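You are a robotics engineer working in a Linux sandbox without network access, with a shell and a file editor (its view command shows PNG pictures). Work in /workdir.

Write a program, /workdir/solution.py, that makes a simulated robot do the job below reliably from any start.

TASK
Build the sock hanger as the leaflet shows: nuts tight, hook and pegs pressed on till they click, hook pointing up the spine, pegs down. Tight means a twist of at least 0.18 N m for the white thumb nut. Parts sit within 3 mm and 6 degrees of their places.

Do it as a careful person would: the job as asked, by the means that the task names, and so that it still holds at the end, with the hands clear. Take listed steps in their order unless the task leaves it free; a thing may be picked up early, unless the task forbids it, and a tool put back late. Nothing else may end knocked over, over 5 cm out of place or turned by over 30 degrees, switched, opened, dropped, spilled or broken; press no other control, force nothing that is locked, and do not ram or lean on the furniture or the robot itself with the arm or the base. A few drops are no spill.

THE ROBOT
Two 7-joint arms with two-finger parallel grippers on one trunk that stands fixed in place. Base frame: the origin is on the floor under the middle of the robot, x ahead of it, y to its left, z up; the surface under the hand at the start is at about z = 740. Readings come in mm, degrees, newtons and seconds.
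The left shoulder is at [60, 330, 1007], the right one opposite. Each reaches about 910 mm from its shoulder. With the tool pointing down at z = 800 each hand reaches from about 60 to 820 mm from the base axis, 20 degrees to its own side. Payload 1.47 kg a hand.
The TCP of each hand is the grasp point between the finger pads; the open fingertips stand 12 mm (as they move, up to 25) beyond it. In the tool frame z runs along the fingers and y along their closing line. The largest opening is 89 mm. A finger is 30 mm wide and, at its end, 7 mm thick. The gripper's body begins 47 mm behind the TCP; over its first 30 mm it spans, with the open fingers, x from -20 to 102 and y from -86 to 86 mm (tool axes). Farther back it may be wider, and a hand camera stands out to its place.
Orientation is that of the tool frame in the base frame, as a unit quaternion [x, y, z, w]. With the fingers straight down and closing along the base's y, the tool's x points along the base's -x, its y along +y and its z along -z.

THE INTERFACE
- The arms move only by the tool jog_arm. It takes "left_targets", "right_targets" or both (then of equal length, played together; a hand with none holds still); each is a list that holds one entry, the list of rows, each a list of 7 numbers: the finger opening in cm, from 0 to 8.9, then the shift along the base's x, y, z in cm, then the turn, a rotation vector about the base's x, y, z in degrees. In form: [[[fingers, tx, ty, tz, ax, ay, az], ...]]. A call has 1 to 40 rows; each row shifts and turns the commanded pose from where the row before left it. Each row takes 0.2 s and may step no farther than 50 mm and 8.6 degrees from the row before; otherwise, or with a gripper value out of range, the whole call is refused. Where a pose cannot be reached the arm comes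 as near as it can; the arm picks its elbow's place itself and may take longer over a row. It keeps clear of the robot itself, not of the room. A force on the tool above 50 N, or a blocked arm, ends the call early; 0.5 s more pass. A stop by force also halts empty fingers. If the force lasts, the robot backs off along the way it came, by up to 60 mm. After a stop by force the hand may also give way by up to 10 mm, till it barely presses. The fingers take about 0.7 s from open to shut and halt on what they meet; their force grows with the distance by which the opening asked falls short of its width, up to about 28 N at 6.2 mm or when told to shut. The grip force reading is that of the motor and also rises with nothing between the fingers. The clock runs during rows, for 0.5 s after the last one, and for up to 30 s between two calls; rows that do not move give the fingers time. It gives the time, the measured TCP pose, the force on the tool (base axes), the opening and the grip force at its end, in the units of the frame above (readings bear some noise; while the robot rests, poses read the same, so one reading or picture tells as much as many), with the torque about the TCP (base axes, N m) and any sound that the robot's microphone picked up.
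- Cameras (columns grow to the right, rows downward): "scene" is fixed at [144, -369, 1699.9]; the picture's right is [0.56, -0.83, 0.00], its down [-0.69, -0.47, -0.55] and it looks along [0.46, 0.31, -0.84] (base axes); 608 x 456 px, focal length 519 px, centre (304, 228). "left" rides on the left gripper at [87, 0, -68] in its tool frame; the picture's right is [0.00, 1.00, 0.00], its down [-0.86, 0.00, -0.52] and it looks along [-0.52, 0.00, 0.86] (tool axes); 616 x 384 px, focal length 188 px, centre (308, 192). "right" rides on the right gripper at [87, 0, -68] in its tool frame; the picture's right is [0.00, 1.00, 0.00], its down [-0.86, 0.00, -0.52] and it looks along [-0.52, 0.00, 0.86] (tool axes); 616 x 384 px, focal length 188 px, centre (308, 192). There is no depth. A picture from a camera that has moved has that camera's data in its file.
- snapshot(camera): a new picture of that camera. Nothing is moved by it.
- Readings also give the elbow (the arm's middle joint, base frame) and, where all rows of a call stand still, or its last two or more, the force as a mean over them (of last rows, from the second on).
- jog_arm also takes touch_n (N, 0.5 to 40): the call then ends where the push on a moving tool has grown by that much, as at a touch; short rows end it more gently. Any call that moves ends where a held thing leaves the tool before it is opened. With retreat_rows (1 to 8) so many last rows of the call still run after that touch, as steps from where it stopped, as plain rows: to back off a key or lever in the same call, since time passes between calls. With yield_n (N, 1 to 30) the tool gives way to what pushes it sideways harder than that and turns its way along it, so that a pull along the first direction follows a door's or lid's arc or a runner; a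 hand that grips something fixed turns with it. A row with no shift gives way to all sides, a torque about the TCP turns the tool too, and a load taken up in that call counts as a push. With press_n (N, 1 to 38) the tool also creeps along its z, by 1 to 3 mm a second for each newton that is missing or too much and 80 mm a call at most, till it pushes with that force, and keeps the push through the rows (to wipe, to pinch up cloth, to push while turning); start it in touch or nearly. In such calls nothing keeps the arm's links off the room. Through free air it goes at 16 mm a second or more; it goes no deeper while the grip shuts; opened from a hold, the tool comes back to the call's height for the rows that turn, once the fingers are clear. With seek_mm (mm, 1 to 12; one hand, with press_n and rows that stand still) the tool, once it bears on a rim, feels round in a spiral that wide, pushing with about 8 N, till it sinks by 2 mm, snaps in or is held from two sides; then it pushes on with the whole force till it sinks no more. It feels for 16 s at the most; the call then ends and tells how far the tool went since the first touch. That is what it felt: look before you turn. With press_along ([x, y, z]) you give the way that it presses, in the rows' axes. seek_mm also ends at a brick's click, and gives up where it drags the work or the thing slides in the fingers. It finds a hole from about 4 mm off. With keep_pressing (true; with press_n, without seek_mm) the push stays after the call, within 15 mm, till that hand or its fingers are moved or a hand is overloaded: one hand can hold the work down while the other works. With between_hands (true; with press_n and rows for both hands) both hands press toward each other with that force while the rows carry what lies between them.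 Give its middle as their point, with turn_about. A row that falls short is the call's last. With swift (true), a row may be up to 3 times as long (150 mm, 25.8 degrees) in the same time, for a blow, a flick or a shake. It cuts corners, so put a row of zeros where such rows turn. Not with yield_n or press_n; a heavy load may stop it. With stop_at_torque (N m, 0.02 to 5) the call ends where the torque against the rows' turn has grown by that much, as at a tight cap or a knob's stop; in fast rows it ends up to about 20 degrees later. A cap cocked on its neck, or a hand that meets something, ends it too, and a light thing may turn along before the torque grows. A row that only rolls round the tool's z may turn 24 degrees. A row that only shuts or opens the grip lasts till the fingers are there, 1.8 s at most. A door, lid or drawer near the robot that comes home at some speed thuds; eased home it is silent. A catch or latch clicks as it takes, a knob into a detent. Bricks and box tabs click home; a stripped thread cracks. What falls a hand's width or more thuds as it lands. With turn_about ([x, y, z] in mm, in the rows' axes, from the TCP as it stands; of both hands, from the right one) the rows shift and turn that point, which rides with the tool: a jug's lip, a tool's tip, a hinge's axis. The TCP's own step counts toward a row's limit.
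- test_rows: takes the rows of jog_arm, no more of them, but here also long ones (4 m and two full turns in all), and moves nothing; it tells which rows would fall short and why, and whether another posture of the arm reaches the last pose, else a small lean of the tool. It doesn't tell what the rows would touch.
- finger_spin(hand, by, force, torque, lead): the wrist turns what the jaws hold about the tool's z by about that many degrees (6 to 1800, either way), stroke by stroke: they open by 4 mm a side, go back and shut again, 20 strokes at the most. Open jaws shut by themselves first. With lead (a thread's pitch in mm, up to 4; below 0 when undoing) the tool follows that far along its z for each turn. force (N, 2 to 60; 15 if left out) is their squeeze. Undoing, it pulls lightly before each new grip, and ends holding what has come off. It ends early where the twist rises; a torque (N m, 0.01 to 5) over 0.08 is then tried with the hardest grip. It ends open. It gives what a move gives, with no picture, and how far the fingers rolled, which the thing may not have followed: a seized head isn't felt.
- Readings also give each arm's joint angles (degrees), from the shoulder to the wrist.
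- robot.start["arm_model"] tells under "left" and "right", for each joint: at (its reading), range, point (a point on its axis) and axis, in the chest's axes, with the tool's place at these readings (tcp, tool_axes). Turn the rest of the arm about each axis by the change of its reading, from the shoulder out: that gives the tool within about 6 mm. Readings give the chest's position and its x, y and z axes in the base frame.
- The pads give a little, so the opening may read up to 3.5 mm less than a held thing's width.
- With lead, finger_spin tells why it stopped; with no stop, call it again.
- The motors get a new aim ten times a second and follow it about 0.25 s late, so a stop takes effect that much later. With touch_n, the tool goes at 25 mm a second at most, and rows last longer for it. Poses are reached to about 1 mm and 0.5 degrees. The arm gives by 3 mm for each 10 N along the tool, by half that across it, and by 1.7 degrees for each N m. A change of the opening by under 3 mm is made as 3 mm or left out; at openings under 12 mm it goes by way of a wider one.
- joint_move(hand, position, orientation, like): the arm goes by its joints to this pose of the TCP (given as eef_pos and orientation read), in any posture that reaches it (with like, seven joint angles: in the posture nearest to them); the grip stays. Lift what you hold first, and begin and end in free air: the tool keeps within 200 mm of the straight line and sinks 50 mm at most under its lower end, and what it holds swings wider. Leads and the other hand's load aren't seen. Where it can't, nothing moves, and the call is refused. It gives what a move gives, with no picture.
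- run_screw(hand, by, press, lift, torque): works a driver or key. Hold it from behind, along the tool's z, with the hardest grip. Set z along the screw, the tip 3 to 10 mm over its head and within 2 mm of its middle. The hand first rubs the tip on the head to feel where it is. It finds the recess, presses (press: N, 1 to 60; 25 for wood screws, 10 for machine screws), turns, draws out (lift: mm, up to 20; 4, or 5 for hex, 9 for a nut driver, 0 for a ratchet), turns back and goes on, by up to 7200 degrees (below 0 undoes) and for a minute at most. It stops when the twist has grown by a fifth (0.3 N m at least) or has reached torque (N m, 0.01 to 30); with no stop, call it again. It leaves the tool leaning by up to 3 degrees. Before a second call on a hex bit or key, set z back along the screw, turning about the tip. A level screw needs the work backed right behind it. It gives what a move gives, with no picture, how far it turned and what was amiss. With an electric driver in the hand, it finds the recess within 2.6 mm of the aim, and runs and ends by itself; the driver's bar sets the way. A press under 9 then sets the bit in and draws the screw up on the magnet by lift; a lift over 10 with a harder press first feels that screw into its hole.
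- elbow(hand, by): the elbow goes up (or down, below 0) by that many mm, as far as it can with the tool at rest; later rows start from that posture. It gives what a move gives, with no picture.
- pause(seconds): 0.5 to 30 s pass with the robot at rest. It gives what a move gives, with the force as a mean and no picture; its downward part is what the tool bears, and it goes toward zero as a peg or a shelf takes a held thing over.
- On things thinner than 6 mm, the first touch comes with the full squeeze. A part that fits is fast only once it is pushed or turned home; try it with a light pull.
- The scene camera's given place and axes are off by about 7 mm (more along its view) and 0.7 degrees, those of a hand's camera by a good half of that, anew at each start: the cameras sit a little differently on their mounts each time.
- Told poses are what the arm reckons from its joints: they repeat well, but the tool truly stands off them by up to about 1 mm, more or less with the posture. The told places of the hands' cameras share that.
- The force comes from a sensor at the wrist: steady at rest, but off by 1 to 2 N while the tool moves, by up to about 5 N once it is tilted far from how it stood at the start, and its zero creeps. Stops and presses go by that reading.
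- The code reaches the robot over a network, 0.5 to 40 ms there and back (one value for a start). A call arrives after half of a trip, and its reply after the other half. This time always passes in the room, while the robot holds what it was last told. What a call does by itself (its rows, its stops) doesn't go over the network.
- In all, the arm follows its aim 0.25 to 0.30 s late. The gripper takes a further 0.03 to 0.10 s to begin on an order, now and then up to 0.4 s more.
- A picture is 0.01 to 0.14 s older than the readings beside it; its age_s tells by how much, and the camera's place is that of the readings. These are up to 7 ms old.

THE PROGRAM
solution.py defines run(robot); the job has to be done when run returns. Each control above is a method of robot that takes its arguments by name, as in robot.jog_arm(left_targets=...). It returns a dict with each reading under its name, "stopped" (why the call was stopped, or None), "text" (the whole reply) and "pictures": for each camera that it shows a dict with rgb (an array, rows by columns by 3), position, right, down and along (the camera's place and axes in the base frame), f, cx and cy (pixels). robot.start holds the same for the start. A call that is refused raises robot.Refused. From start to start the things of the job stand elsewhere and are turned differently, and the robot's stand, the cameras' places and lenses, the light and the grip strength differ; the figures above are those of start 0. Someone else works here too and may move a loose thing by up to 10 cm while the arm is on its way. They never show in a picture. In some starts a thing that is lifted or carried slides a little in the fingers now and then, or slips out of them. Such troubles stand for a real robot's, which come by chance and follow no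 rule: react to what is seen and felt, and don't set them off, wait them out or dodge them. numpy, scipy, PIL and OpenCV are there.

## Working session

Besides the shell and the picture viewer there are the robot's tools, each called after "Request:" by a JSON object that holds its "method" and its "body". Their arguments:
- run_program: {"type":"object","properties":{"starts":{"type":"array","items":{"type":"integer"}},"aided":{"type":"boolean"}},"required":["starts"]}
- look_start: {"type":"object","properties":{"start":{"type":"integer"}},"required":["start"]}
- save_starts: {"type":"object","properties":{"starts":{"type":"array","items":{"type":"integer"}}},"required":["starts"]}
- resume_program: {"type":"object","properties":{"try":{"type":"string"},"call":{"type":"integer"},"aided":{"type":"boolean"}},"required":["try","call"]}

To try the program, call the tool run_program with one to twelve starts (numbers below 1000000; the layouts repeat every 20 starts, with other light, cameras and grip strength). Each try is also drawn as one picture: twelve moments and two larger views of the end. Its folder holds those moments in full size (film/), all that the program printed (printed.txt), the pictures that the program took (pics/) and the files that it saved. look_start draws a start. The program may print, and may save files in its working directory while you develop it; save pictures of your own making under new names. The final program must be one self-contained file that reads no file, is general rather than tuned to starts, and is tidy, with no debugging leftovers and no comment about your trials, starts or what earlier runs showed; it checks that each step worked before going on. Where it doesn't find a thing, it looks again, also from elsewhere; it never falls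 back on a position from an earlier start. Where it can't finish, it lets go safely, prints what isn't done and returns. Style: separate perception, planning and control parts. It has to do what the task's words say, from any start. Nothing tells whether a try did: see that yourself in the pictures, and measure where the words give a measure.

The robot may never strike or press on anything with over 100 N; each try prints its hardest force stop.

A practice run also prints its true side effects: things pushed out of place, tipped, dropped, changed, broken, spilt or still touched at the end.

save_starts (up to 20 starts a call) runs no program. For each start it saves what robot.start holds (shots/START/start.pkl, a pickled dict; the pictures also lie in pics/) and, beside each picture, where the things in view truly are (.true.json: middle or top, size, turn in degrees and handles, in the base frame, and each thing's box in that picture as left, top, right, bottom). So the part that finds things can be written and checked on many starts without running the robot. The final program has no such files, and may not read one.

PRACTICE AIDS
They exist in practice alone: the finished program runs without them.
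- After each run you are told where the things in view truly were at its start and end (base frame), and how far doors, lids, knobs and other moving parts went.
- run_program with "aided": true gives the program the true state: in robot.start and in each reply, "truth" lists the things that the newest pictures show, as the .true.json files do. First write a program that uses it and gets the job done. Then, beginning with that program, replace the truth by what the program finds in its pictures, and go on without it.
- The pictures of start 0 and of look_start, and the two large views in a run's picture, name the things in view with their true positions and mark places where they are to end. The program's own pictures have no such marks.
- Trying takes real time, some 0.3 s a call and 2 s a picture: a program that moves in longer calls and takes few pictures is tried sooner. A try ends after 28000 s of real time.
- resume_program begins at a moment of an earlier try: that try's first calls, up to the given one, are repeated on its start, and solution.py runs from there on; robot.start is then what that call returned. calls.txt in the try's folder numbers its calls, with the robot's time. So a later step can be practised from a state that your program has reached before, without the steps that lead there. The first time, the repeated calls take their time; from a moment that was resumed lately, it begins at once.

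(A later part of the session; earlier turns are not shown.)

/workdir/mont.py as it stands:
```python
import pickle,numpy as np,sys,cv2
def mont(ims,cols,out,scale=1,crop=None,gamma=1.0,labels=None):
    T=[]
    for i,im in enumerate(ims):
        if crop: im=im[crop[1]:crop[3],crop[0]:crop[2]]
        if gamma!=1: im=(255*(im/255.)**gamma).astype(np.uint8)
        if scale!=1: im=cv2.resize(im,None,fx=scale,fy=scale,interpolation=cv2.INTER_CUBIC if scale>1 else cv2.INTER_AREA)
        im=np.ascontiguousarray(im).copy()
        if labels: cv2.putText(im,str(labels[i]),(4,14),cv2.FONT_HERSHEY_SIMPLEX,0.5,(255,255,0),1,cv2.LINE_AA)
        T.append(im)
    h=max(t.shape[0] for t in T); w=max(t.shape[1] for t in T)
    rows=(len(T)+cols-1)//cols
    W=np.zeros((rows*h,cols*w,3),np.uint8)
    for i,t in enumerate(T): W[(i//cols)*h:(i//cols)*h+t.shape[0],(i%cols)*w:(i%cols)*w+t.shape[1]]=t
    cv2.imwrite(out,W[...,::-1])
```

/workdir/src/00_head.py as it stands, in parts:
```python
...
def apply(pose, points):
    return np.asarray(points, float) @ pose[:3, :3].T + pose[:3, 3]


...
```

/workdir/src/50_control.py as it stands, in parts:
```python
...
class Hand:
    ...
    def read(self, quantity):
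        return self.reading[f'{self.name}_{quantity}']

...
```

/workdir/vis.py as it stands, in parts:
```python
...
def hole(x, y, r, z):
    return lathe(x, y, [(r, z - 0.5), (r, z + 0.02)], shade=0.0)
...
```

```bash
cd /workdir; ls -la --time-style=full-iso runs | tail -5; cat runs/014*/printed.txt | cut -c1-220
```

```text
drwxr-xr-x  4 agent agent 4096 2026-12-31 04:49:53.065597490 +0000 013_start0
drwxr-xr-x  4 agent agent 4096 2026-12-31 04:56:54.921615283 +0000 014_start1
drwxr-xr-x  4 agent agent 4096 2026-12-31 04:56:52.433615178 +0000 014_start11
drwxr-xr-x  4 agent agent 4096 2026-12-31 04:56:48.069614994 +0000 014_start13
drwxr-xr-x  4 agent agent 4096 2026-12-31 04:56:52.361615175 +0000 014_start6
park left True [ 330.  330. 1000.] 0 miss [1.2 0.3] roll 14 0 elbow [-89.1, 414.1, 1251.0] spare 340 t 5.4 
  elbow [-93.0, 380.9, 1256.8] [14.6, -42.7, -11.2, 146.7, -7.9, 75.5, 8.4] 6.4
park right True [ 330. -330. 1000.] 0 miss [1.4 0.2] roll 0 0 elbow [-97.9, -329.0, 1259.0] spare 340 t 11.8 
  elbow [-97.9, -329.0, 1259.0] [-0.2, -42.2, 0.2, 147.1, 0.1, 75.1, 0.0] 12.7
survey left True [370. 380. 992.] 0 miss [0.9 0.1] roll 3 -9 elbow [-153.0, 375.0, 1210.0] spare 422 t 14.2 
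survey left True [370. 120. 992.] 0 miss [1.  0.1] roll 42 34 elbow [-70.0, 359.8, 1273.1] spare 361 t 16.4 
survey left True [600. 120. 992.] 0 miss [1.2 0.2] roll 36 21 elbow [135.9, 304.0, 1293.9] spare 198 t 18.6 
survey left True [600. 380. 992.] 0 miss [1.4 0.2] roll -9 -5 elbow [100.1, 334.0, 1301.9] spare 240 t 20.6 
 left True [ 330.  330. 1000.] 0 miss [0.9 0.4] roll -2 0 elbow [-96.9, 316.1, 1260.0] spare 340 t 22.8 
survey right True [ 370. -380.  992.] 0 miss [1.3 0.3] roll 8 9 elbow [-150.0, -323.8, 1218.1] spare 422 t 24.4 
survey right True [ 370. -120.  992.] 0 miss [1.3 0.2] roll -32 -34 elbow [-96.1, -321.9, 1260.1] spare 361 t 26.4 
survey right True [ 600. -120.  992.] 0 miss [1.7 0.2] roll -38 -21 elbow [140.1, -314.0, 1293.1] spare 198 t 28.4 
survey right True [ 600. -380.  992.] 0 miss [1.6 0.2] roll 10 5 elbow [99.0, -329.9, 1302.1] spare 240 t 30.6 
 right True [ 330. -330. 1000.] 0 miss [2.3 0.2] roll 12 0 elbow [-93.0, -260.0, 1252.9] spare 340 t 32.8 
calib left True [507. 159. 832.] -125 miss [1.5 0.1] roll -103 -104 elbow [170.0, 291.9, 1280.9] spare 240 t 36.8 
calib left True [403. 135. 832.] -30 miss [1.6 0.3] roll 0 0 elbow [102.0, 306.1, 1301.0] spare 322 t 40.0 
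calib left True [469.  99. 842.] -30 miss [1.3 0.3] roll 1 0 elbow [153.0, 280.9, 1285.9] spare 247 t 41.2 
calib left True [436.  34. 832.] 65 miss [1.4 0.4] roll 103 104 elbow [150.1, 255.9, 1280.9] spare 240 t 44.4 
close left True [403. 135. 832.] -30 miss [1.6 0.2] roll 0 0 elbow [101.9, 306.0, 1301.2] spare 322 t 47.6 
close left True [539. 196. 832.] -16 miss [1.9 0.2] roll -2 0 elbow [183.1, 284.0, 1274.0] spare 222 t 49.4 
close left True [367. 253. 832.] -14 miss [1.2 0.4] roll 4 0 elbow [36.0, 349.2, 1303.1] spare 398 t 51.2 
close left True [634. 287. 832.] -4 miss [2.1 0.4] roll -5 0 elbow [246.9, 293.1, 1235.9] spare 144 t 53.2 
close left True [447. 303. 832.] -4 miss [1.1 0.2] roll 1 0 elbow [102.1, 330.0, 1302.0] spare 329 t 55.0 
close left True [499. 440. 832.] 14 miss [1.7 0.3] roll -4 0 elbow [159.0, 336.9, 1288.0] spare 265 t 56.8 
 left True [ 330.  330. 1000.] 0 miss [1.4 0.3] roll 8 0 elbow [-93.3, 380.8, 1257.1] spare 340 t 58.8 
calib right True [507. -99. 832.] -76 miss [2.2 0.3] roll -121 -103 elbow [217.0, -340.9, 1259.0] spare 215 t 61.7 
calib right True [ 457. -193.  832.] 19 miss [2.1 0.3] roll -24 0 elbow [161.9, -415.0, 1272.9] spare 297 t 64.9 
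calib right True [ 528. -168.  842.] 19 miss [2.6 0.3] roll -26 0 elbow [220.9, -409.8, 1244.0] spare 222 t 66.2 
calib right True [ 554. -235.  832.] 114 miss [2.1 0.3] roll 67 103 elbow [231.8, -486.7, 1191.7] spare 215 t 69.5 
close right True [ 327. -180.  832.] 29 miss [2.7 0.5] roll -30 0 elbow [95.0, -470.9, 1267.2] spare 408 t 72.5 
close right True [ 584. -252.  832.] 9 miss [2.1 0.3] roll -25 0 elbow [232.0, -427.0, 1230.0] spare 190 t 74.5 
 right True [ 330. -330. 1000.] 0 miss [2.6 0.2] roll -32 0 elbow [-52.0, -520.0, 1207.0] spare 340 t 76.8 
park left True [ 330.  330. 1000.] 0 miss [1.2 0.1] roll 3 0 elbow [-98.0, 348.9, 1259.1] spare 340 t 5.4 
  elbow [-98.1, 349.9, 1258.9] [5.6, -42.4, -4.4, 147.1, -3.1, 75.1, 3.1] 6.2
park right True [ 330. -330. 1000.] 0 miss [1.8 0.2] roll 4 0 elbow [-98.1, -302.1, 1257.9] spare 340 t 11.5 
  elbow [-97.0, -301.9, 1258.0] [-7.9, -42.6, 6.2, 147.2, 4.5, 75.2, -4.5] 12.3
survey left True [370. 380. 992.] 0 miss [1.3 0.2] roll -4 -9 elbow [-152.1, 344.1, 1216.0] spare 422 t 13.9 
survey left True [370. 120. 992.] 0 miss [1.1 0.2] roll 35 34 elbow [-87.1, 336.1, 1265.9] spare 361 t 16.0 
survey left True [600. 120. 992.] 0 miss [1.7 0.4] roll 37 21 elbow [136.9, 310.2, 1294.0] spare 198 t 17.9 
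survey left True [600. 380. 992.] 0 miss [1.3 0.3] roll -10 -5 elbow [99.0, 331.1, 1301.9] spare 240 t 20.0 
 left True [ 330.  330. 1000.] 0 miss [2.3 0.3] roll -8 0 elbow [-97.0, 280.9, 1255.1] spare 340 t 22.1 
survey right True [ 370. -380.  992.] 0 miss [1.8 0.2] roll 13 9 elbow [-147.0, -297.0, 1219.1] spare 422 t 23.7 
survey right True [ 370. -120.  992.] 0 miss [2.3 0.2] roll -26 -34 elbow [-109.9, -296.9, 1248.9] spare 361 t 25.8 
survey right True [ 600. -120.  992.] 0 miss [1.4 0.1] roll -42 -21 elbow [145.0, -326.0, 1292.1] spare 198 t 27.7 
survey right True [ 600. -380.  992.] 0 miss [1.4 0.1] roll 12 5 elbow [98.9, -324.9, 1301.9] spare 240 t 29.6 
 right True [ 330. -330. 1000.] 0 miss [1.8 0.1] roll 19 0 elbow [-82.1, -211.9, 1240.0] spare 340 t 31.8 
calib left True [563. 299. 832.] -107 miss [2.1 0.3] roll -101 -103 elbow [195.2, 332.0, 1272.1] spare 215 t 35.3 
calib left True [472. 245. 832.] -12 miss [2.2 0.3] roll 0 0 elbow [125.9, 317.1, 1297.1] spare 297 t 38.4 
calib left True [545. 229. 842.] -12 miss [2.2 0.2] roll 1 0 elbow [179.9, 308.1, 1278.0] spare 222 t 39.6 
calib left True [534. 158. 832.] 83 miss [2.1 0.2] roll 101 103 elbow [183.0, 277.1, 1273.0] spare 215 t 42.7 
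close left True [472. 245. 832.] -12 miss [2.1 0.2] roll 0 0 elbow [125.8, 316.1, 1297.1] spare 297 t 45.9 
close left True [380. 257. 832.] -13 miss [2.3 0.3] roll 0 0 elbow [41.0, 335.2, 1304.0] spare 387 t 47.2 
close left True [629. 313. 832.] -2 miss [2.6 0.3] roll -2 0 elbow [242.0, 316.0, 1241.9] spare 150 t 49.2 
close left True [330. 377. 832.] 10 miss [2.2 0.3] roll 5 0 elbow [-23.0, 337.0, 1293.0] spare 438 t 51.5 
close left True [494. 418. 832.] 11 miss [2.3 0.4] roll -2 0 elbow [148.0, 340.0, 1290.9] spare 275 t 53.0 
close left True [497. 474. 832.] 18 miss [0.5 0.1] roll -3 0 elbow [160.9, 350.0, 1286.0] spare 258 t 55.1 
 left True [ 330.  330. 1000.] 0 miss [0.7 0.3] roll 4 0 elbow [-98.0, 351.0, 1257.9] spare 340 t 57.2 
calib right True [450. -55. 832.] -68 miss [0.8 0.3] roll -70 -104 elbow [60.0, -125.0, 1223.0] spare 242 t 60.8 
calib right True [ 412. -154.  832.] 27 miss [0.6 0.4] roll 15 0 elbow [73.0, -255.8, 1294.9] spare 324 t 63.9 
calib right True [ 479. -121.  842.] 27 miss [0.6 0.5] roll 21 0 elbow [110.1, -198.0, 1269.0] spare 248 t 65.1 
calib right True [ 514. -183.  832.] 122 miss [1.6 0.6] roll 118 104 elbow [148.9, -232.0, 1274.0] spare 242 t 68.2 
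close right True [ 334. -159.  832.] 32 miss [1.5 0.3] roll -14 0 elbow [72.0, -395.1, 1297.0] spare 392 t 71.4 
 right True [ 330. -330. 1000.] 0 miss [1.9 0.5] roll -26 0 elbow [-69.0, -487.1, 1224.1] spare 340 t 73.3 
park left True [ 330.  330. 1000.] 0 miss [1.6 0.4] roll 0 0 elbow [-95.9, 327.1, 1261.0] spare 340 t 5.4 
  elbow [-95.9, 327.1, 1261.0] [-1.0, -41.7, 0.8, 146.6, 0.7, 75.1, -0.4] 6.2
park right True [ 330. -330. 1000.] 0 miss [1.6 0.2] roll -10 0 elbow [-92.9, -392.0, 1255.0] spare 340 t 11.6 
  elbow [-97.1, -333.9, 1259.9] [1.2, -42.1, -1.1, 146.9, -0.8, 75.3, 0.5] 12.7
survey left True [370. 380. 992.] 0 miss [1.  0.2] roll -8 -9 elbow [-148.0, 321.1, 1220.1] spare 422 t 14.2 
survey left True [370. 120. 992.] 0 miss [1.7 0.2] roll 31 34 elbow [-96.0, 319.1, 1261.1] spare 361 t 16.4 
survey left True [600. 120. 992.] 0 miss [0.8 0.3] roll 39 21 elbow [142.2, 314.9, 1293.1] spare 198 t 18.4 
survey left True [600. 380. 992.] 0 miss [1.3 0.2] roll -10 -5 elbow [99.9, 330.2, 1302.0] spare 240 t 20.5 
 left True [ 330.  330. 1000.] 0 miss [0.7 0.4] roll -12 0 elbow [-89.9, 255.8, 1252.9] spare 340 t 22.7 
survey right True [ 370. -380.  992.] 0 miss [1.4 0.1] roll 7 9 elbow [-150.9, -329.1, 1217.1] spare 422 t 24.2 
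survey right True [ 370. -120.  992.] 0 miss [1.6 0.1] roll -32 -34 elbow [-96.1, -326.2, 1261.1] spare 361 t 26.4 
survey right True [ 600. -120.  992.] 0 miss [2.1 0.1] roll -38 -21 elbow [138.1, -313.0, 1294.1] spare 198 t 28.4 
survey right True [ 600. -380.  992.] 0 miss [1.4 0.1] roll 11 5 elbow [99.0, -329.9, 1302.1] spare 240 t 30.5 
 right True [ 330. -330. 1000.] 0 miss [2.  0.2] roll 12 0 elbow [-92.9, -258.1, 1252.1] spare 340 t 32.7 
calib left True [631. 362. 832.] -99 miss [1.4 0.3] roll -95 -102 elbow [243.0, 374.1, 1237.0] spare 148 t 36.0 
calib left True [548. 296. 832.] -4 miss [0.8 0.4] roll 2 0 elbow [184.0, 326.9, 1277.0] spare 229 t 39.2 
calib left True [623. 291. 842.] -4 miss [1.2 0.4] roll 2 0 elbow [235.9, 326.0, 1247.0] spare 154 t 40.4 
calib left True [621. 219. 832.] 91 miss [1.6 0.1] roll 98 102 elbow [238.2, 275.0, 1239.0] spare 148 t 43.6 
close left True [469. 119. 832.] -27 miss [1.7 0.3] roll 2 0 elbow [154.1, 291.9, 1286.9] spare 258 t 47.4 
close left True [630. 160. 832.] -17 miss [1.4 0.3] roll 3 0 elbow [256.0, 283.0, 1226.1] spare 125 t 49.2 
close left True [514. 168. 832.] -20 miss [1.4 0.3] roll 2 0 elbow [174.9, 298.2, 1280.0] spare 237 t 50.7 
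close left True [548. 296. 832.] -4 miss [1.8 0.3] roll 0 0 elbow [184.1, 322.1, 1276.9] spare 229 t 52.2 
close left True [549. 353. 832.] 3 miss [2.3 0.2] roll 0 0 elbow [184.0, 333.1, 1276.8] spare 229 t 53.4 
 left True [ 330.  330. 1000.] 0 miss [1.6 0.2] roll 1 0 elbow [-96.1, 334.0, 1261.1] spare 340 t 55.6 
calib right True [ 483. -102.  832.] -75 miss [1.1 0.3] roll -121 -104 elbow [201.1, -345.1, 1269.0] spare 239 t 58.4 
calib right True [ 433. -196.  832.] 20 miss [1.3 0.3] roll -26 0 elbow [145.9, -427.9, 1274.8] spare 321 t 61.6 
calib right True [ 504. -171.  842.] 20 miss [1.2 0.1] roll -27 0 elbow [204.9, -416.9, 1252.1] spare 245 t 62.8 
calib right True [ 531. -237.  832.] 115 miss [0.9 0.2] roll 66 104 elbow [219.0, -501.1, 1191.9] spare 239 t 65.9 
close right True [529. -59. 832.] 30 miss [0.8 0.3] roll -28 0 elbow [275.0, -368.9, 1210.0] spare 178 t 68.9 
 right True [ 330. -330. 1000.] 0 miss [0.7 0.3] roll -38 0 elbow [-30.0, -551.0, 1185.0] spare 340 t 71.5 
park left True [ 330.  330. 1000.] 0 miss [1.7 0.3] roll -1 0 elbow [-97.9, 326.1, 1259.1] spare 340 t 5.4 
  elbow [-97.9, 326.1, 1259.1] [-1.0, -42.2, 0.9, 147.2, 0.7, 74.8, -0.6] 6.2
park right True [ 330. -330. 1000.] 0 miss [0.8 0.3] roll -17 0 elbow [-83.0, -436.0, 1245.1] spare 340 t 11.6 
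  elbow [-88.1, -414.0, 1251.0] [24.0, -44.4, -18.3, 146.4, -13.1, 76.9, 14.0] 12.5
survey left True [370. 380. 992.] 0 miss [1.5 0.1] roll -8 -9 elbow [-147.8, 320.9, 1220.0] spare 422 t 14.1 
survey left True [370. 120. 992.] 0 miss [1.5 0.1] roll 31 34 elbow [-96.0, 318.9, 1260.0] spare 361 t 16.1 
survey left True [600. 120. 992.] 0 miss [1.2 0.1] roll 39 21 elbow [142.1, 316.1, 1293.1] spare 198 t 18.2 
survey left True [600. 380. 992.] 0 miss [1.8 0.1] roll -10 -5 elbow [100.1, 329.0, 1302.1] spare 240 t 21.0 
 left True [ 330.  330. 1000.] 0 miss [1.1 0.4] roll -13 0 elbow [-91.0, 251.9, 1250.9] spare 340 t 23.2 
survey right True [ 370. -380.  992.] 0 miss [0.7 0.2] roll -10 9 elbow [-152.0, -409.9, 1199.9] spare 422 t 24.7 
survey right True [ 370. -120.  992.] 0 miss [0.9 0.2] roll -48 -34 elbow [-53.2, -380.0, 1278.1] spare 361 t 26.9 
survey right True [ 600. -120.  992.] 0 miss [0.7 0.3] roll -35 -21 elbow [133.8, -299.9, 1293.9] spare 198 t 28.9 
survey right True [ 600. -380.  992.] 0 miss [0.6 0.2] roll 8 5 elbow [99.0, -336.1, 1302.2] spare 240 t 31.0 
 right True [ 330. -330. 1000.] 0 miss [0.6 0.3] roll -3 0 elbow [-97.0, -350.9, 1259.0] spare 340 t 33.2 
calib left True [457. 321. 832.] -107 miss [1.4 0.2] roll -105 -105 elbow [110.0, 328.0, 1299.9] spare 320 t 37.5 
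calib left True [366. 267. 832.] -12 miss [1.4 0.3] roll -8 0 elbow [21.1, 303.9, 1300.9] spare 402 t 40.7 
calib left True [439. 251. 842.] -12 miss [1.4 0.3] roll -2 0 elbow [92.2, 314.9, 1302.9] spare 327 t 41.9 
calib left True [428. 180. 832.] 83 miss [1.1 0.2] roll 105 105 elbow [105.0, 310.0, 1300.9] spare 320 t 45.1 
close left True [476. 163. 832.] -22 miss [1.3 0.5] roll 6 0 elbow [155.8, 318.9, 1288.9] spare 270 t 48.7 
close left True [609. 171. 832.] -16 miss [1.  0.2] roll 12 0 elbow [254.1, 333.2, 1232.9] spare 148 t 50.1 
close left True [366. 267. 832.] -12 miss [0.8 0.3] roll -11 0 elbow [17.0, 292.0, 1298.8] spare 402 t 52.2 
close left True [630. 314. 832.] -2 miss [1.3 0.3] roll 10 0 elbow [245.9, 373.0, 1235.2] spare 150 t 54.2 
close left True [542. 408. 832.] 9 miss [0.5 0.3] roll 6 0 elbow [177.0, 375.9, 1276.9] spare 231 t 55.8 
 left True [ 330.  330. 1000.] 0 miss [0.5 0.5] roll -13 0 elbow [-88.1, 246.3, 1250.9] spare 340 t 58.0 
calib right True [430. -53. 832.] -67 miss [0.4 0.1] roll -110 -104 elbow [159.1, -290.0, 1284.9] spare 256 t 60.6 
calib right True [ 394. -153.  832.] 28 miss [0.4 0.3] roll 3 0 elbow [83.0, -305.1, 1302.9] spare 338 t 63.8 
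calib right True [ 461. -118.  842.] 28 miss [0.5 0.3] roll -4 0 elbow [150.0, -304.9, 1289.9] spare 263 t 65.0 
calib right True [ 497. -179.  832.] 123 miss [0.8 0.3] roll 97 104 elbow [168.0, -326.8, 1283.8] spare 256 t 68.2 
close right True [492. -66. 832.] 31 miss [0.7 0.1] roll -7 0 elbow [193.1, -285.9, 1270.0] spare 213 t 71.4 
close right True [ 394. -153.  832.] 28 miss [1.2 0.2] roll 2 0 elbow [83.0, -306.9, 1303.1] spare 338 t 72.8 
 right True [ 330. -330. 1000.] 0 miss [1.6 0.3] roll 5 0 elbow [-98.0, -301.1, 1257.9] spare 340 t 74.8 
```

```bash
cd /workdir && grep -h "board\|leaflet" runs/014*/printed.txt | cut -c1-200 | head -8; python3 -c "
from mont import *
L=pickle.load(open('runs/014_start13/log.pkl','rb'))
M=pickle.load(open('runs/014_start11/log.pkl','rb'))
mont([L[i]['rgb'] for i in (0,1,2,3,4,7)]+[M[i]['rgb'] for i in (0,3,7)],3,'v/b.png')
print(L[0].keys()); print({t['name'] for l in L for t in l['truth']})"
```

```text
dict_keys(['position', 'right', 'down', 'along', 'f', 'cx', 'cy', 'age_s', 'rgb', 'tag', 'hand', 'tool', 'opening', 'truth', 'elbow', 'joints'])
{'pink hanger peg', 'white hanger hook', 'white hanger spine', 'long teal bar', 'short teal bar', 'white thumb nut'}
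```

View /workdir/v/b.png

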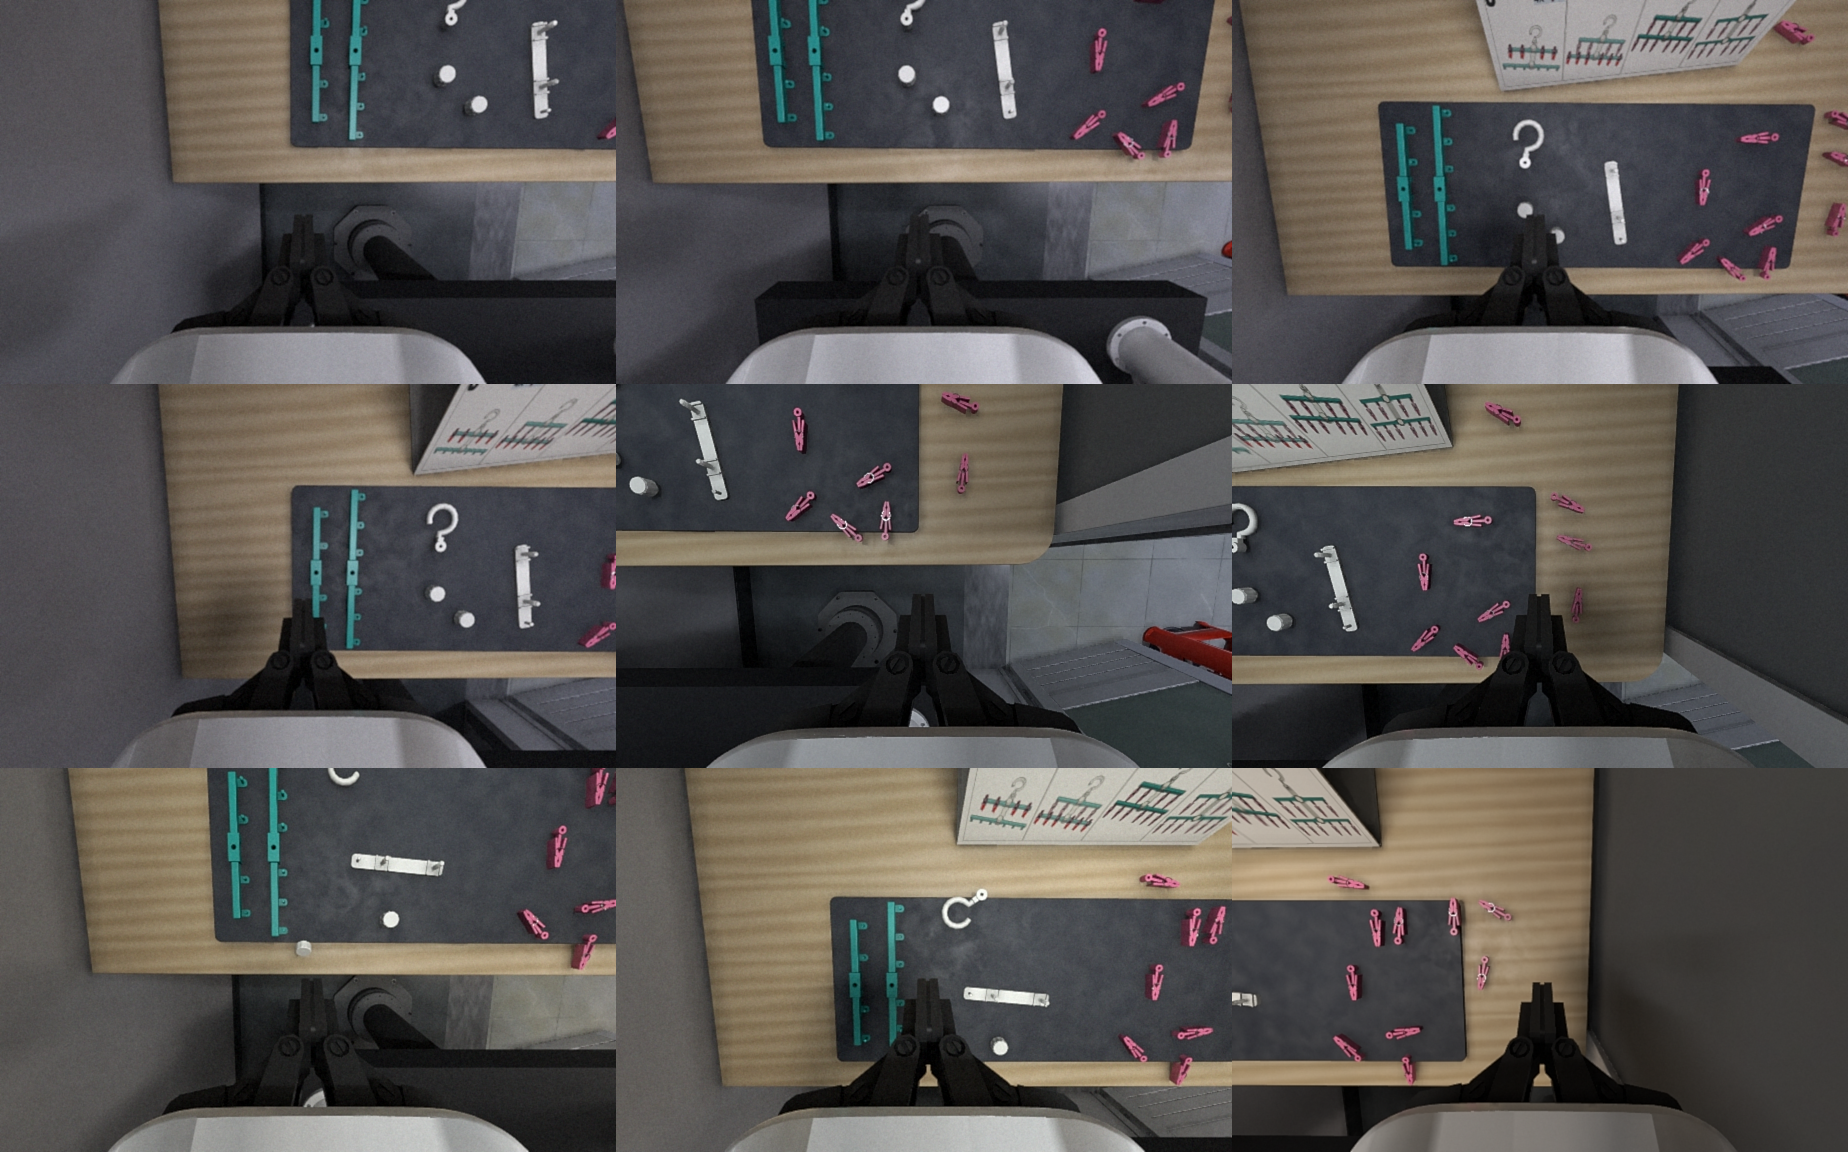

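```bash
cd /workdir && cat > src/20_parts.py <<'EOF'


# ======================================================================================================
# The kit: every part is a union of convex solids, in its own frame with z = 0 where it lies flat
# ======================================================================================================

BOARD_THICKNESS = 10.0
STUD_Y = {'short': 27.0, 'long': -63.0}
HOOK_PIN_Y = 68.5
PIN_X = {'short': (48.0, 104.3), 'long': (36.0, 85.0, 134.0)}
PIN_Y = -15.0
BAR_HALF_LENGTH = {'short': 114.0, 'long': 144.0}
HUB_HEIGHT, BEAM_HEIGHT = 14.0, 11.8

Solid = namedtuple('Solid', 'corners is_hole', defaults=[False])


def arc(x, y, radius, start=0.0, end=360.0, count=16):
    angles = np.radians(np.linspace(start, end, count, endpoint=end - start < 360))
    return np.c_[x + radius * np.cos(angles), y + radius * np.sin(angles)]


def rounded(x0, x1, y0, y1, r, count=5):
    return np.vstack([arc(x1 - r, y1 - r, r, 0, 90, count), arc(x0 + r, y1 - r, r, 90, 180, count),
                      arc(x0 + r, y0 + r, r, 180, 270, count), arc(x1 - r, y0 + r, r, 270, 360, count)])


def prism(outline, z0, z1):
    return Solid(np.vstack([np.c_[outline, np.full(len(outline), z)] for z in (z0, z1)]))


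def block(x0, x1, y0, y1, z0, z1):
    return prism([(x0, y0), (x1, y0), (x1, y1), (x0, y1)], z0, z1)


def lathe(x, y, profile, count=16):
    """A round solid from (radius, z) pairs."""
    grown = 1 + 3.3 / count ** 2
    return Solid(np.vstack([np.c_[arc(x, y, r * grown, count=count), np.full(count, z)] for r, z in profile]))


def bore(x, y, radius, z0, z1):
    """The dark mouths of a hole."""
    return [lathe(x, y, [(radius, low), (radius, high)])._replace(is_hole=True)
            for low, high in ((z0 - 0.02, z0 + 0.5), (z1 - 0.5, z1 + 0.02))]


def tube(path, z, radius):
    steps = np.diff(path, axis=0)
    steps /= np.linalg.norm(steps, axis=1)[:, None]
    ways = np.vstack([steps[:1], steps[:-1] + steps[1:], steps[-1:]])
    ways /= np.linalg.norm(ways, axis=1)[:, None]
    out, high = arc(0, 0, radius, count=12).T
    rings = [np.c_[p[0] - out * way[1], p[1] + out * way[0], z + high] for p, way in zip(path, ways)]
    return [Solid(np.vstack(rings[i:i + 2])) for i in range(len(steps))]


def spine_solids():
    solids = [prism(rounded(-11, 11, -78, 78, 6), 0, 4), lathe(0, HOOK_PIN_Y, [(2.7, 2), (2.7, 15.7), (1.9, 16.7)], 12)]
    for y in STUD_Y.values():
        solids += [block(-11, 11, y + side * 9.3, y + side * 12.6, 2, 7.3) for side in (-1, 1)]
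        solids.append(lathe(0, y, [(4, 2), (4, 25.4), (2.4, 27)]))
    return solids


def bar_solids(kind):
    solids = [block(-22, 22, -9, 9, 5, HUB_HEIGHT), *bore(0, 0, 4.3, 5, HUB_HEIGHT)]
    section = rounded(-6, 6, 0, BEAM_HEIGHT, 1.5, 2)
    tab = np.vstack([[(-6, -4), (6, -4)], arc(-1, -16, 5, 180, 270, 4), arc(1, -16, 5, 270, 360, 4)])
    for side in (-1, 1):
        solids.append(block(side * 11.5, side * 22, -9, 9, 0, 6))
        solids.append(Solid(np.vstack([np.c_[np.full(len(section), side * x), section]
                                       for x in (20, BAR_HALF_LENGTH[kind])])))
        for x in side * np.array(PIN_X[kind]):
            solids += [prism(tab + (x, 0), 0, 2.3), lathe(x, PIN_Y, [(2.35, 2), (2.35, 11.2)], 12)]
    return solids


def peg_solids():
    solids = [lathe(0, 0, [(6.3, 2.4), (6.3, 11.2)]), *bore(0, 0, 2.4, 2.4, 11.2), block(-2.3, 2.3, -26.4, -5, 4.5, 9.2)]
    handle = np.array([(6.4, -11.8), (9.7, -11.8), (6.1, -37.6), (3.35, -30.8)])
    jaw = np.array([(3.35, -30.8), (6.1, -37.6), (5.9, -47.4), (3.3, -58), (-0.1, -58), (-0.1, -36.4)])
    return solids + [prism(outline * (side, 1), 0, 11) for outline in (handle, jaw) for side in (-1, 1)]


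def hook_solids():
    path = np.vstack([[(0, 15)], arc(0, 47.7, 23, -89.5, 204.5, 13)])
    return [lathe(0, 0, [(9.05, 5.8), (9.05, 16)], 20), *bore(0, 0, 3.05, 5.8, 16),
            block(-4.55, 4.55, 7, 15.9, 6.5, 12.7), *tube(path, 4.8, 4.66)]


def nut_solids():
    return [lathe(0, 0, [(13.6, 0), (13.6, 16.3), (12, 18)], 24), bore(0, 0, 4.2, 0, 18)[0]]


class Shape:
    """A part's model: what hides what, where its edges show, and points on it for tests of clearance."""

    def __init__(self, colour, solids, weight_at):
        self.colour, self.weight_at = colour, np.array(weight_at, float)
        self.bodies = [solid.corners for solid in solids if not solid.is_hole]
        planes, self.first_plane, shade, samples = [], [], [], []
        for solid in solids:
            hull = ConvexHull(solid.corners)
            faces = hull.equations[np.unique(hull.equations.round(3), axis=0, return_index=True)[1]]
            self.first_plane.append(len(planes))
            planes += list(faces)
            shade += [0.0 if solid.is_hole else 1.0] * len(faces)
            samples += self._edge_samples(hull)
        self.planes, self.shade = np.array(planes, np.float32), np.array(shade)
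        self.owner = np.searchsorted(self.first_plane, np.arange(len(planes)), 'right') - 1
        self.points, self.tangent, self.normal_a, self.normal_b, self.length = map(np.array, zip(*samples))
        self.sharp = (self.normal_a * self.normal_b).sum(1) < 0.75
        self.cloud = self.points[np.unique((self.points / 3).round(), axis=0, return_index=True)[1]]
        corners = np.vstack(self.bodies)
        self.hull = corners[ConvexHull(corners).vertices]
        self.middle = (corners.min(0) + corners.max(0)) / 2
        self.radius = np.linalg.norm(self.hull - self.middle, axis=1).max()

    @staticmethod
    def _edge_samples(hull, spacing=1.5):
        samples, normals = [], hull.equations[:, :3]
        for face, (corners, neighbours) in enumerate(zip(hull.simplices, hull.neighbors)):
            for opposite, other in enumerate(neighbours):
                if other > face and normals[face] @ normals[other] < 0.9995:
                    a, b = hull.points[np.delete(corners, opposite)]
                    length = np.linalg.norm(b - a)
                    count = max(1, round(length / spacing))
                    samples += [(a + (b - a) * (i + 0.5) / count, (b - a) / length, normals[face], normals[other],
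                                 length / count) for i in range(count)]
        return samples

    def cast(self, eye, rays):
        """For each ray the distance to the first hit and the plane that it hits."""
        slope = rays.astype(np.float32) @ self.planes[:, :3].T
        slope[slope == 0] = 1e-9
        depth = -(self.planes[:, :3] @ eye.astype(np.float32) + self.planes[:, 3]) / slope
        enters = np.where(slope < 0, depth, -np.inf)
        near = np.maximum.reduceat(enters, self.first_plane, axis=1)
        far = np.minimum.reduceat(np.where(slope > 0, depth, np.inf), self.first_plane, axis=1)
        near[(near > far) | (near < 0)] = np.inf
        return near.min(1), np.where(self.owner == near.argmin(1)[:, None], enters, -np.inf).argmax(1)

    def edges(self, eye, up):
        """The edge samples that show: index, way to the darker or outer side, whether outline, seen length."""
        ray = self.points - eye
        distance = np.linalg.norm(ray, axis=1)
        ray /= distance[:, None]
        front_a, front_b = (ray * self.normal_a).sum(1) < 0, (ray * self.normal_b).sum(1) < 0
        side = np.cross(ray, self.tangent)
        size = np.linalg.norm(side, axis=1)
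        index = np.flatnonzero(((front_a != front_b) | (front_a & self.sharp)) & (size > 0.3))
        ray, distance, size, side = ray[index], distance[index], size[index], side[index] / size[index, None]
        aside = side * (0.25 / distance)[:, None]
        depth, plane = self.cast(eye, np.vstack([ray + aside, ray - aside]))
        tone = self.shade[plane] * (0.4 + 0.6 * np.clip(self.planes[plane, :3] @ up, 0, 1))
        tone = np.where(np.isfinite(depth), tone, -1).reshape(2, -1)
        behind = depth.reshape(2, -1).min(0) - distance
        shows = (behind > -2.6) & (behind < 3) & (np.abs(tone[0] - tone[1]) > 0.3)
        side *= np.sign(tone[1] - tone[0])[:, None]
        return index[shows], side[shows], tone.min(0)[shows] < 0, (self.length[index] * size)[shows]


SHAPES = {
    'spine': Shape('white', spine_solids(), (0, -3, 4)),
    'hook': Shape('white', hook_solids(), (2, 36, 6)),
    'nut': Shape('white', nut_solids(), (0, 0, 9)),
    'long': Shape('teal', bar_solids('long'), (0, -1, 6)),
    'short': Shape('teal', bar_solids('short'), (0, -1, 6)),
    'peg': Shape('pink', peg_solids(), (0, -29, 6)),
}


@dataclass(eq=False)
class Part:
    kind: str
    pose: np.ndarray
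    blur: float = 0.0           # mm per pixel of the picture that it was found in

    @property
    def shape(self):
        return SHAPES[self.kind]

    @property
    def middle(self):
        return apply(self.pose, self.shape.middle)

    @property
    def cloud(self):
        return apply(self.pose, self.shape.cloud)
EOF
cat > t3.py <<'EOF'
import pickle,glob
exec(open('src/00_head.py').read())
from mont import mont
def classes(rgb):
    im=cv2.GaussianBlur(rgb.astype(np.float32),(0,0),.7)
    s=im.sum(2)+20
    m=(im[...,0]+im[...,2]-2*im[...,1])/s; y=(im[...,0]-im[...,2])/s
    grey=(abs(m)<.08)&(abs(y)<.07)&(s>140)&(s<700)
    ref=np.median(im[grey]/s[grey,None],0); im=im*ref.mean()/ref
    r,g,b=im.transpose(2,0,1); s=r+g+b+20
    return im,(r+b-2*g)/s,(r-b)/s,(g-r)/s,ref/ref.mean()
out=[];R=[]
for s in range(20):
    st=pickle.load(open(f'shots/{s}/start.pkl','rb'))
    for c in('left','right'):
        im,m,y,t,ref=classes(st['pictures'][c]['rgb']); R.append(ref)
        wood=(y>.07)&(m<.04)&(m>-.15)
        o=(im*.35).astype(np.uint8); o[wood]=(120,100,0); o[m>.085]=(255,0,200); o[t>.055]=(0,255,200)
        out.append(o)
        if s%4==0: print(s,c,np.percentile(y[wood],[5,50,95]).round(2),np.percentile(m[wood],[5,50,95]).round(2),st['pictures'][c]['f'])
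print(np.min(R,0),np.max(R,0))
mont(out[::2][:10]+out[1::2][10:],5,'v/b.png',scale=.55)
EOF
python3 t3.py
```

```text
0 left [0.08 0.12 0.13] [-0.04 -0.03 -0.01] 187.9
0 right [0.09 0.13 0.14] [-0.04 -0.03 -0.02] 187.9
4 left [0.08 0.11 0.12] [-0.03 -0.03 -0.02] 187.9
4 right [0.08 0.11 0.13] [-0.04 -0.03 -0.02] 187.9
8 left [0.08 0.11 0.13] [-0.04 -0.03 -0.02] 187.9
8 right [0.09 0.11 0.13] [-0.04 -0.03 -0.02] 187.9
12 left [0.09 0.12 0.14] [-0.04 -0.03 -0.02] 187.9
12 right [0.09 0.12 0.14] [-0.04 -0.03 -0.01] 187.9
16 left [0.08 0.11 0.12] [-0.04 -0.04 -0.03] 187.9
16 right [0.08 0.1  0.12] [-0.04 -0.03 -0.02] 187.9
[0.9434554 0.9688007 0.9369136] [1.0688779 1.010874  1.0592288]
```

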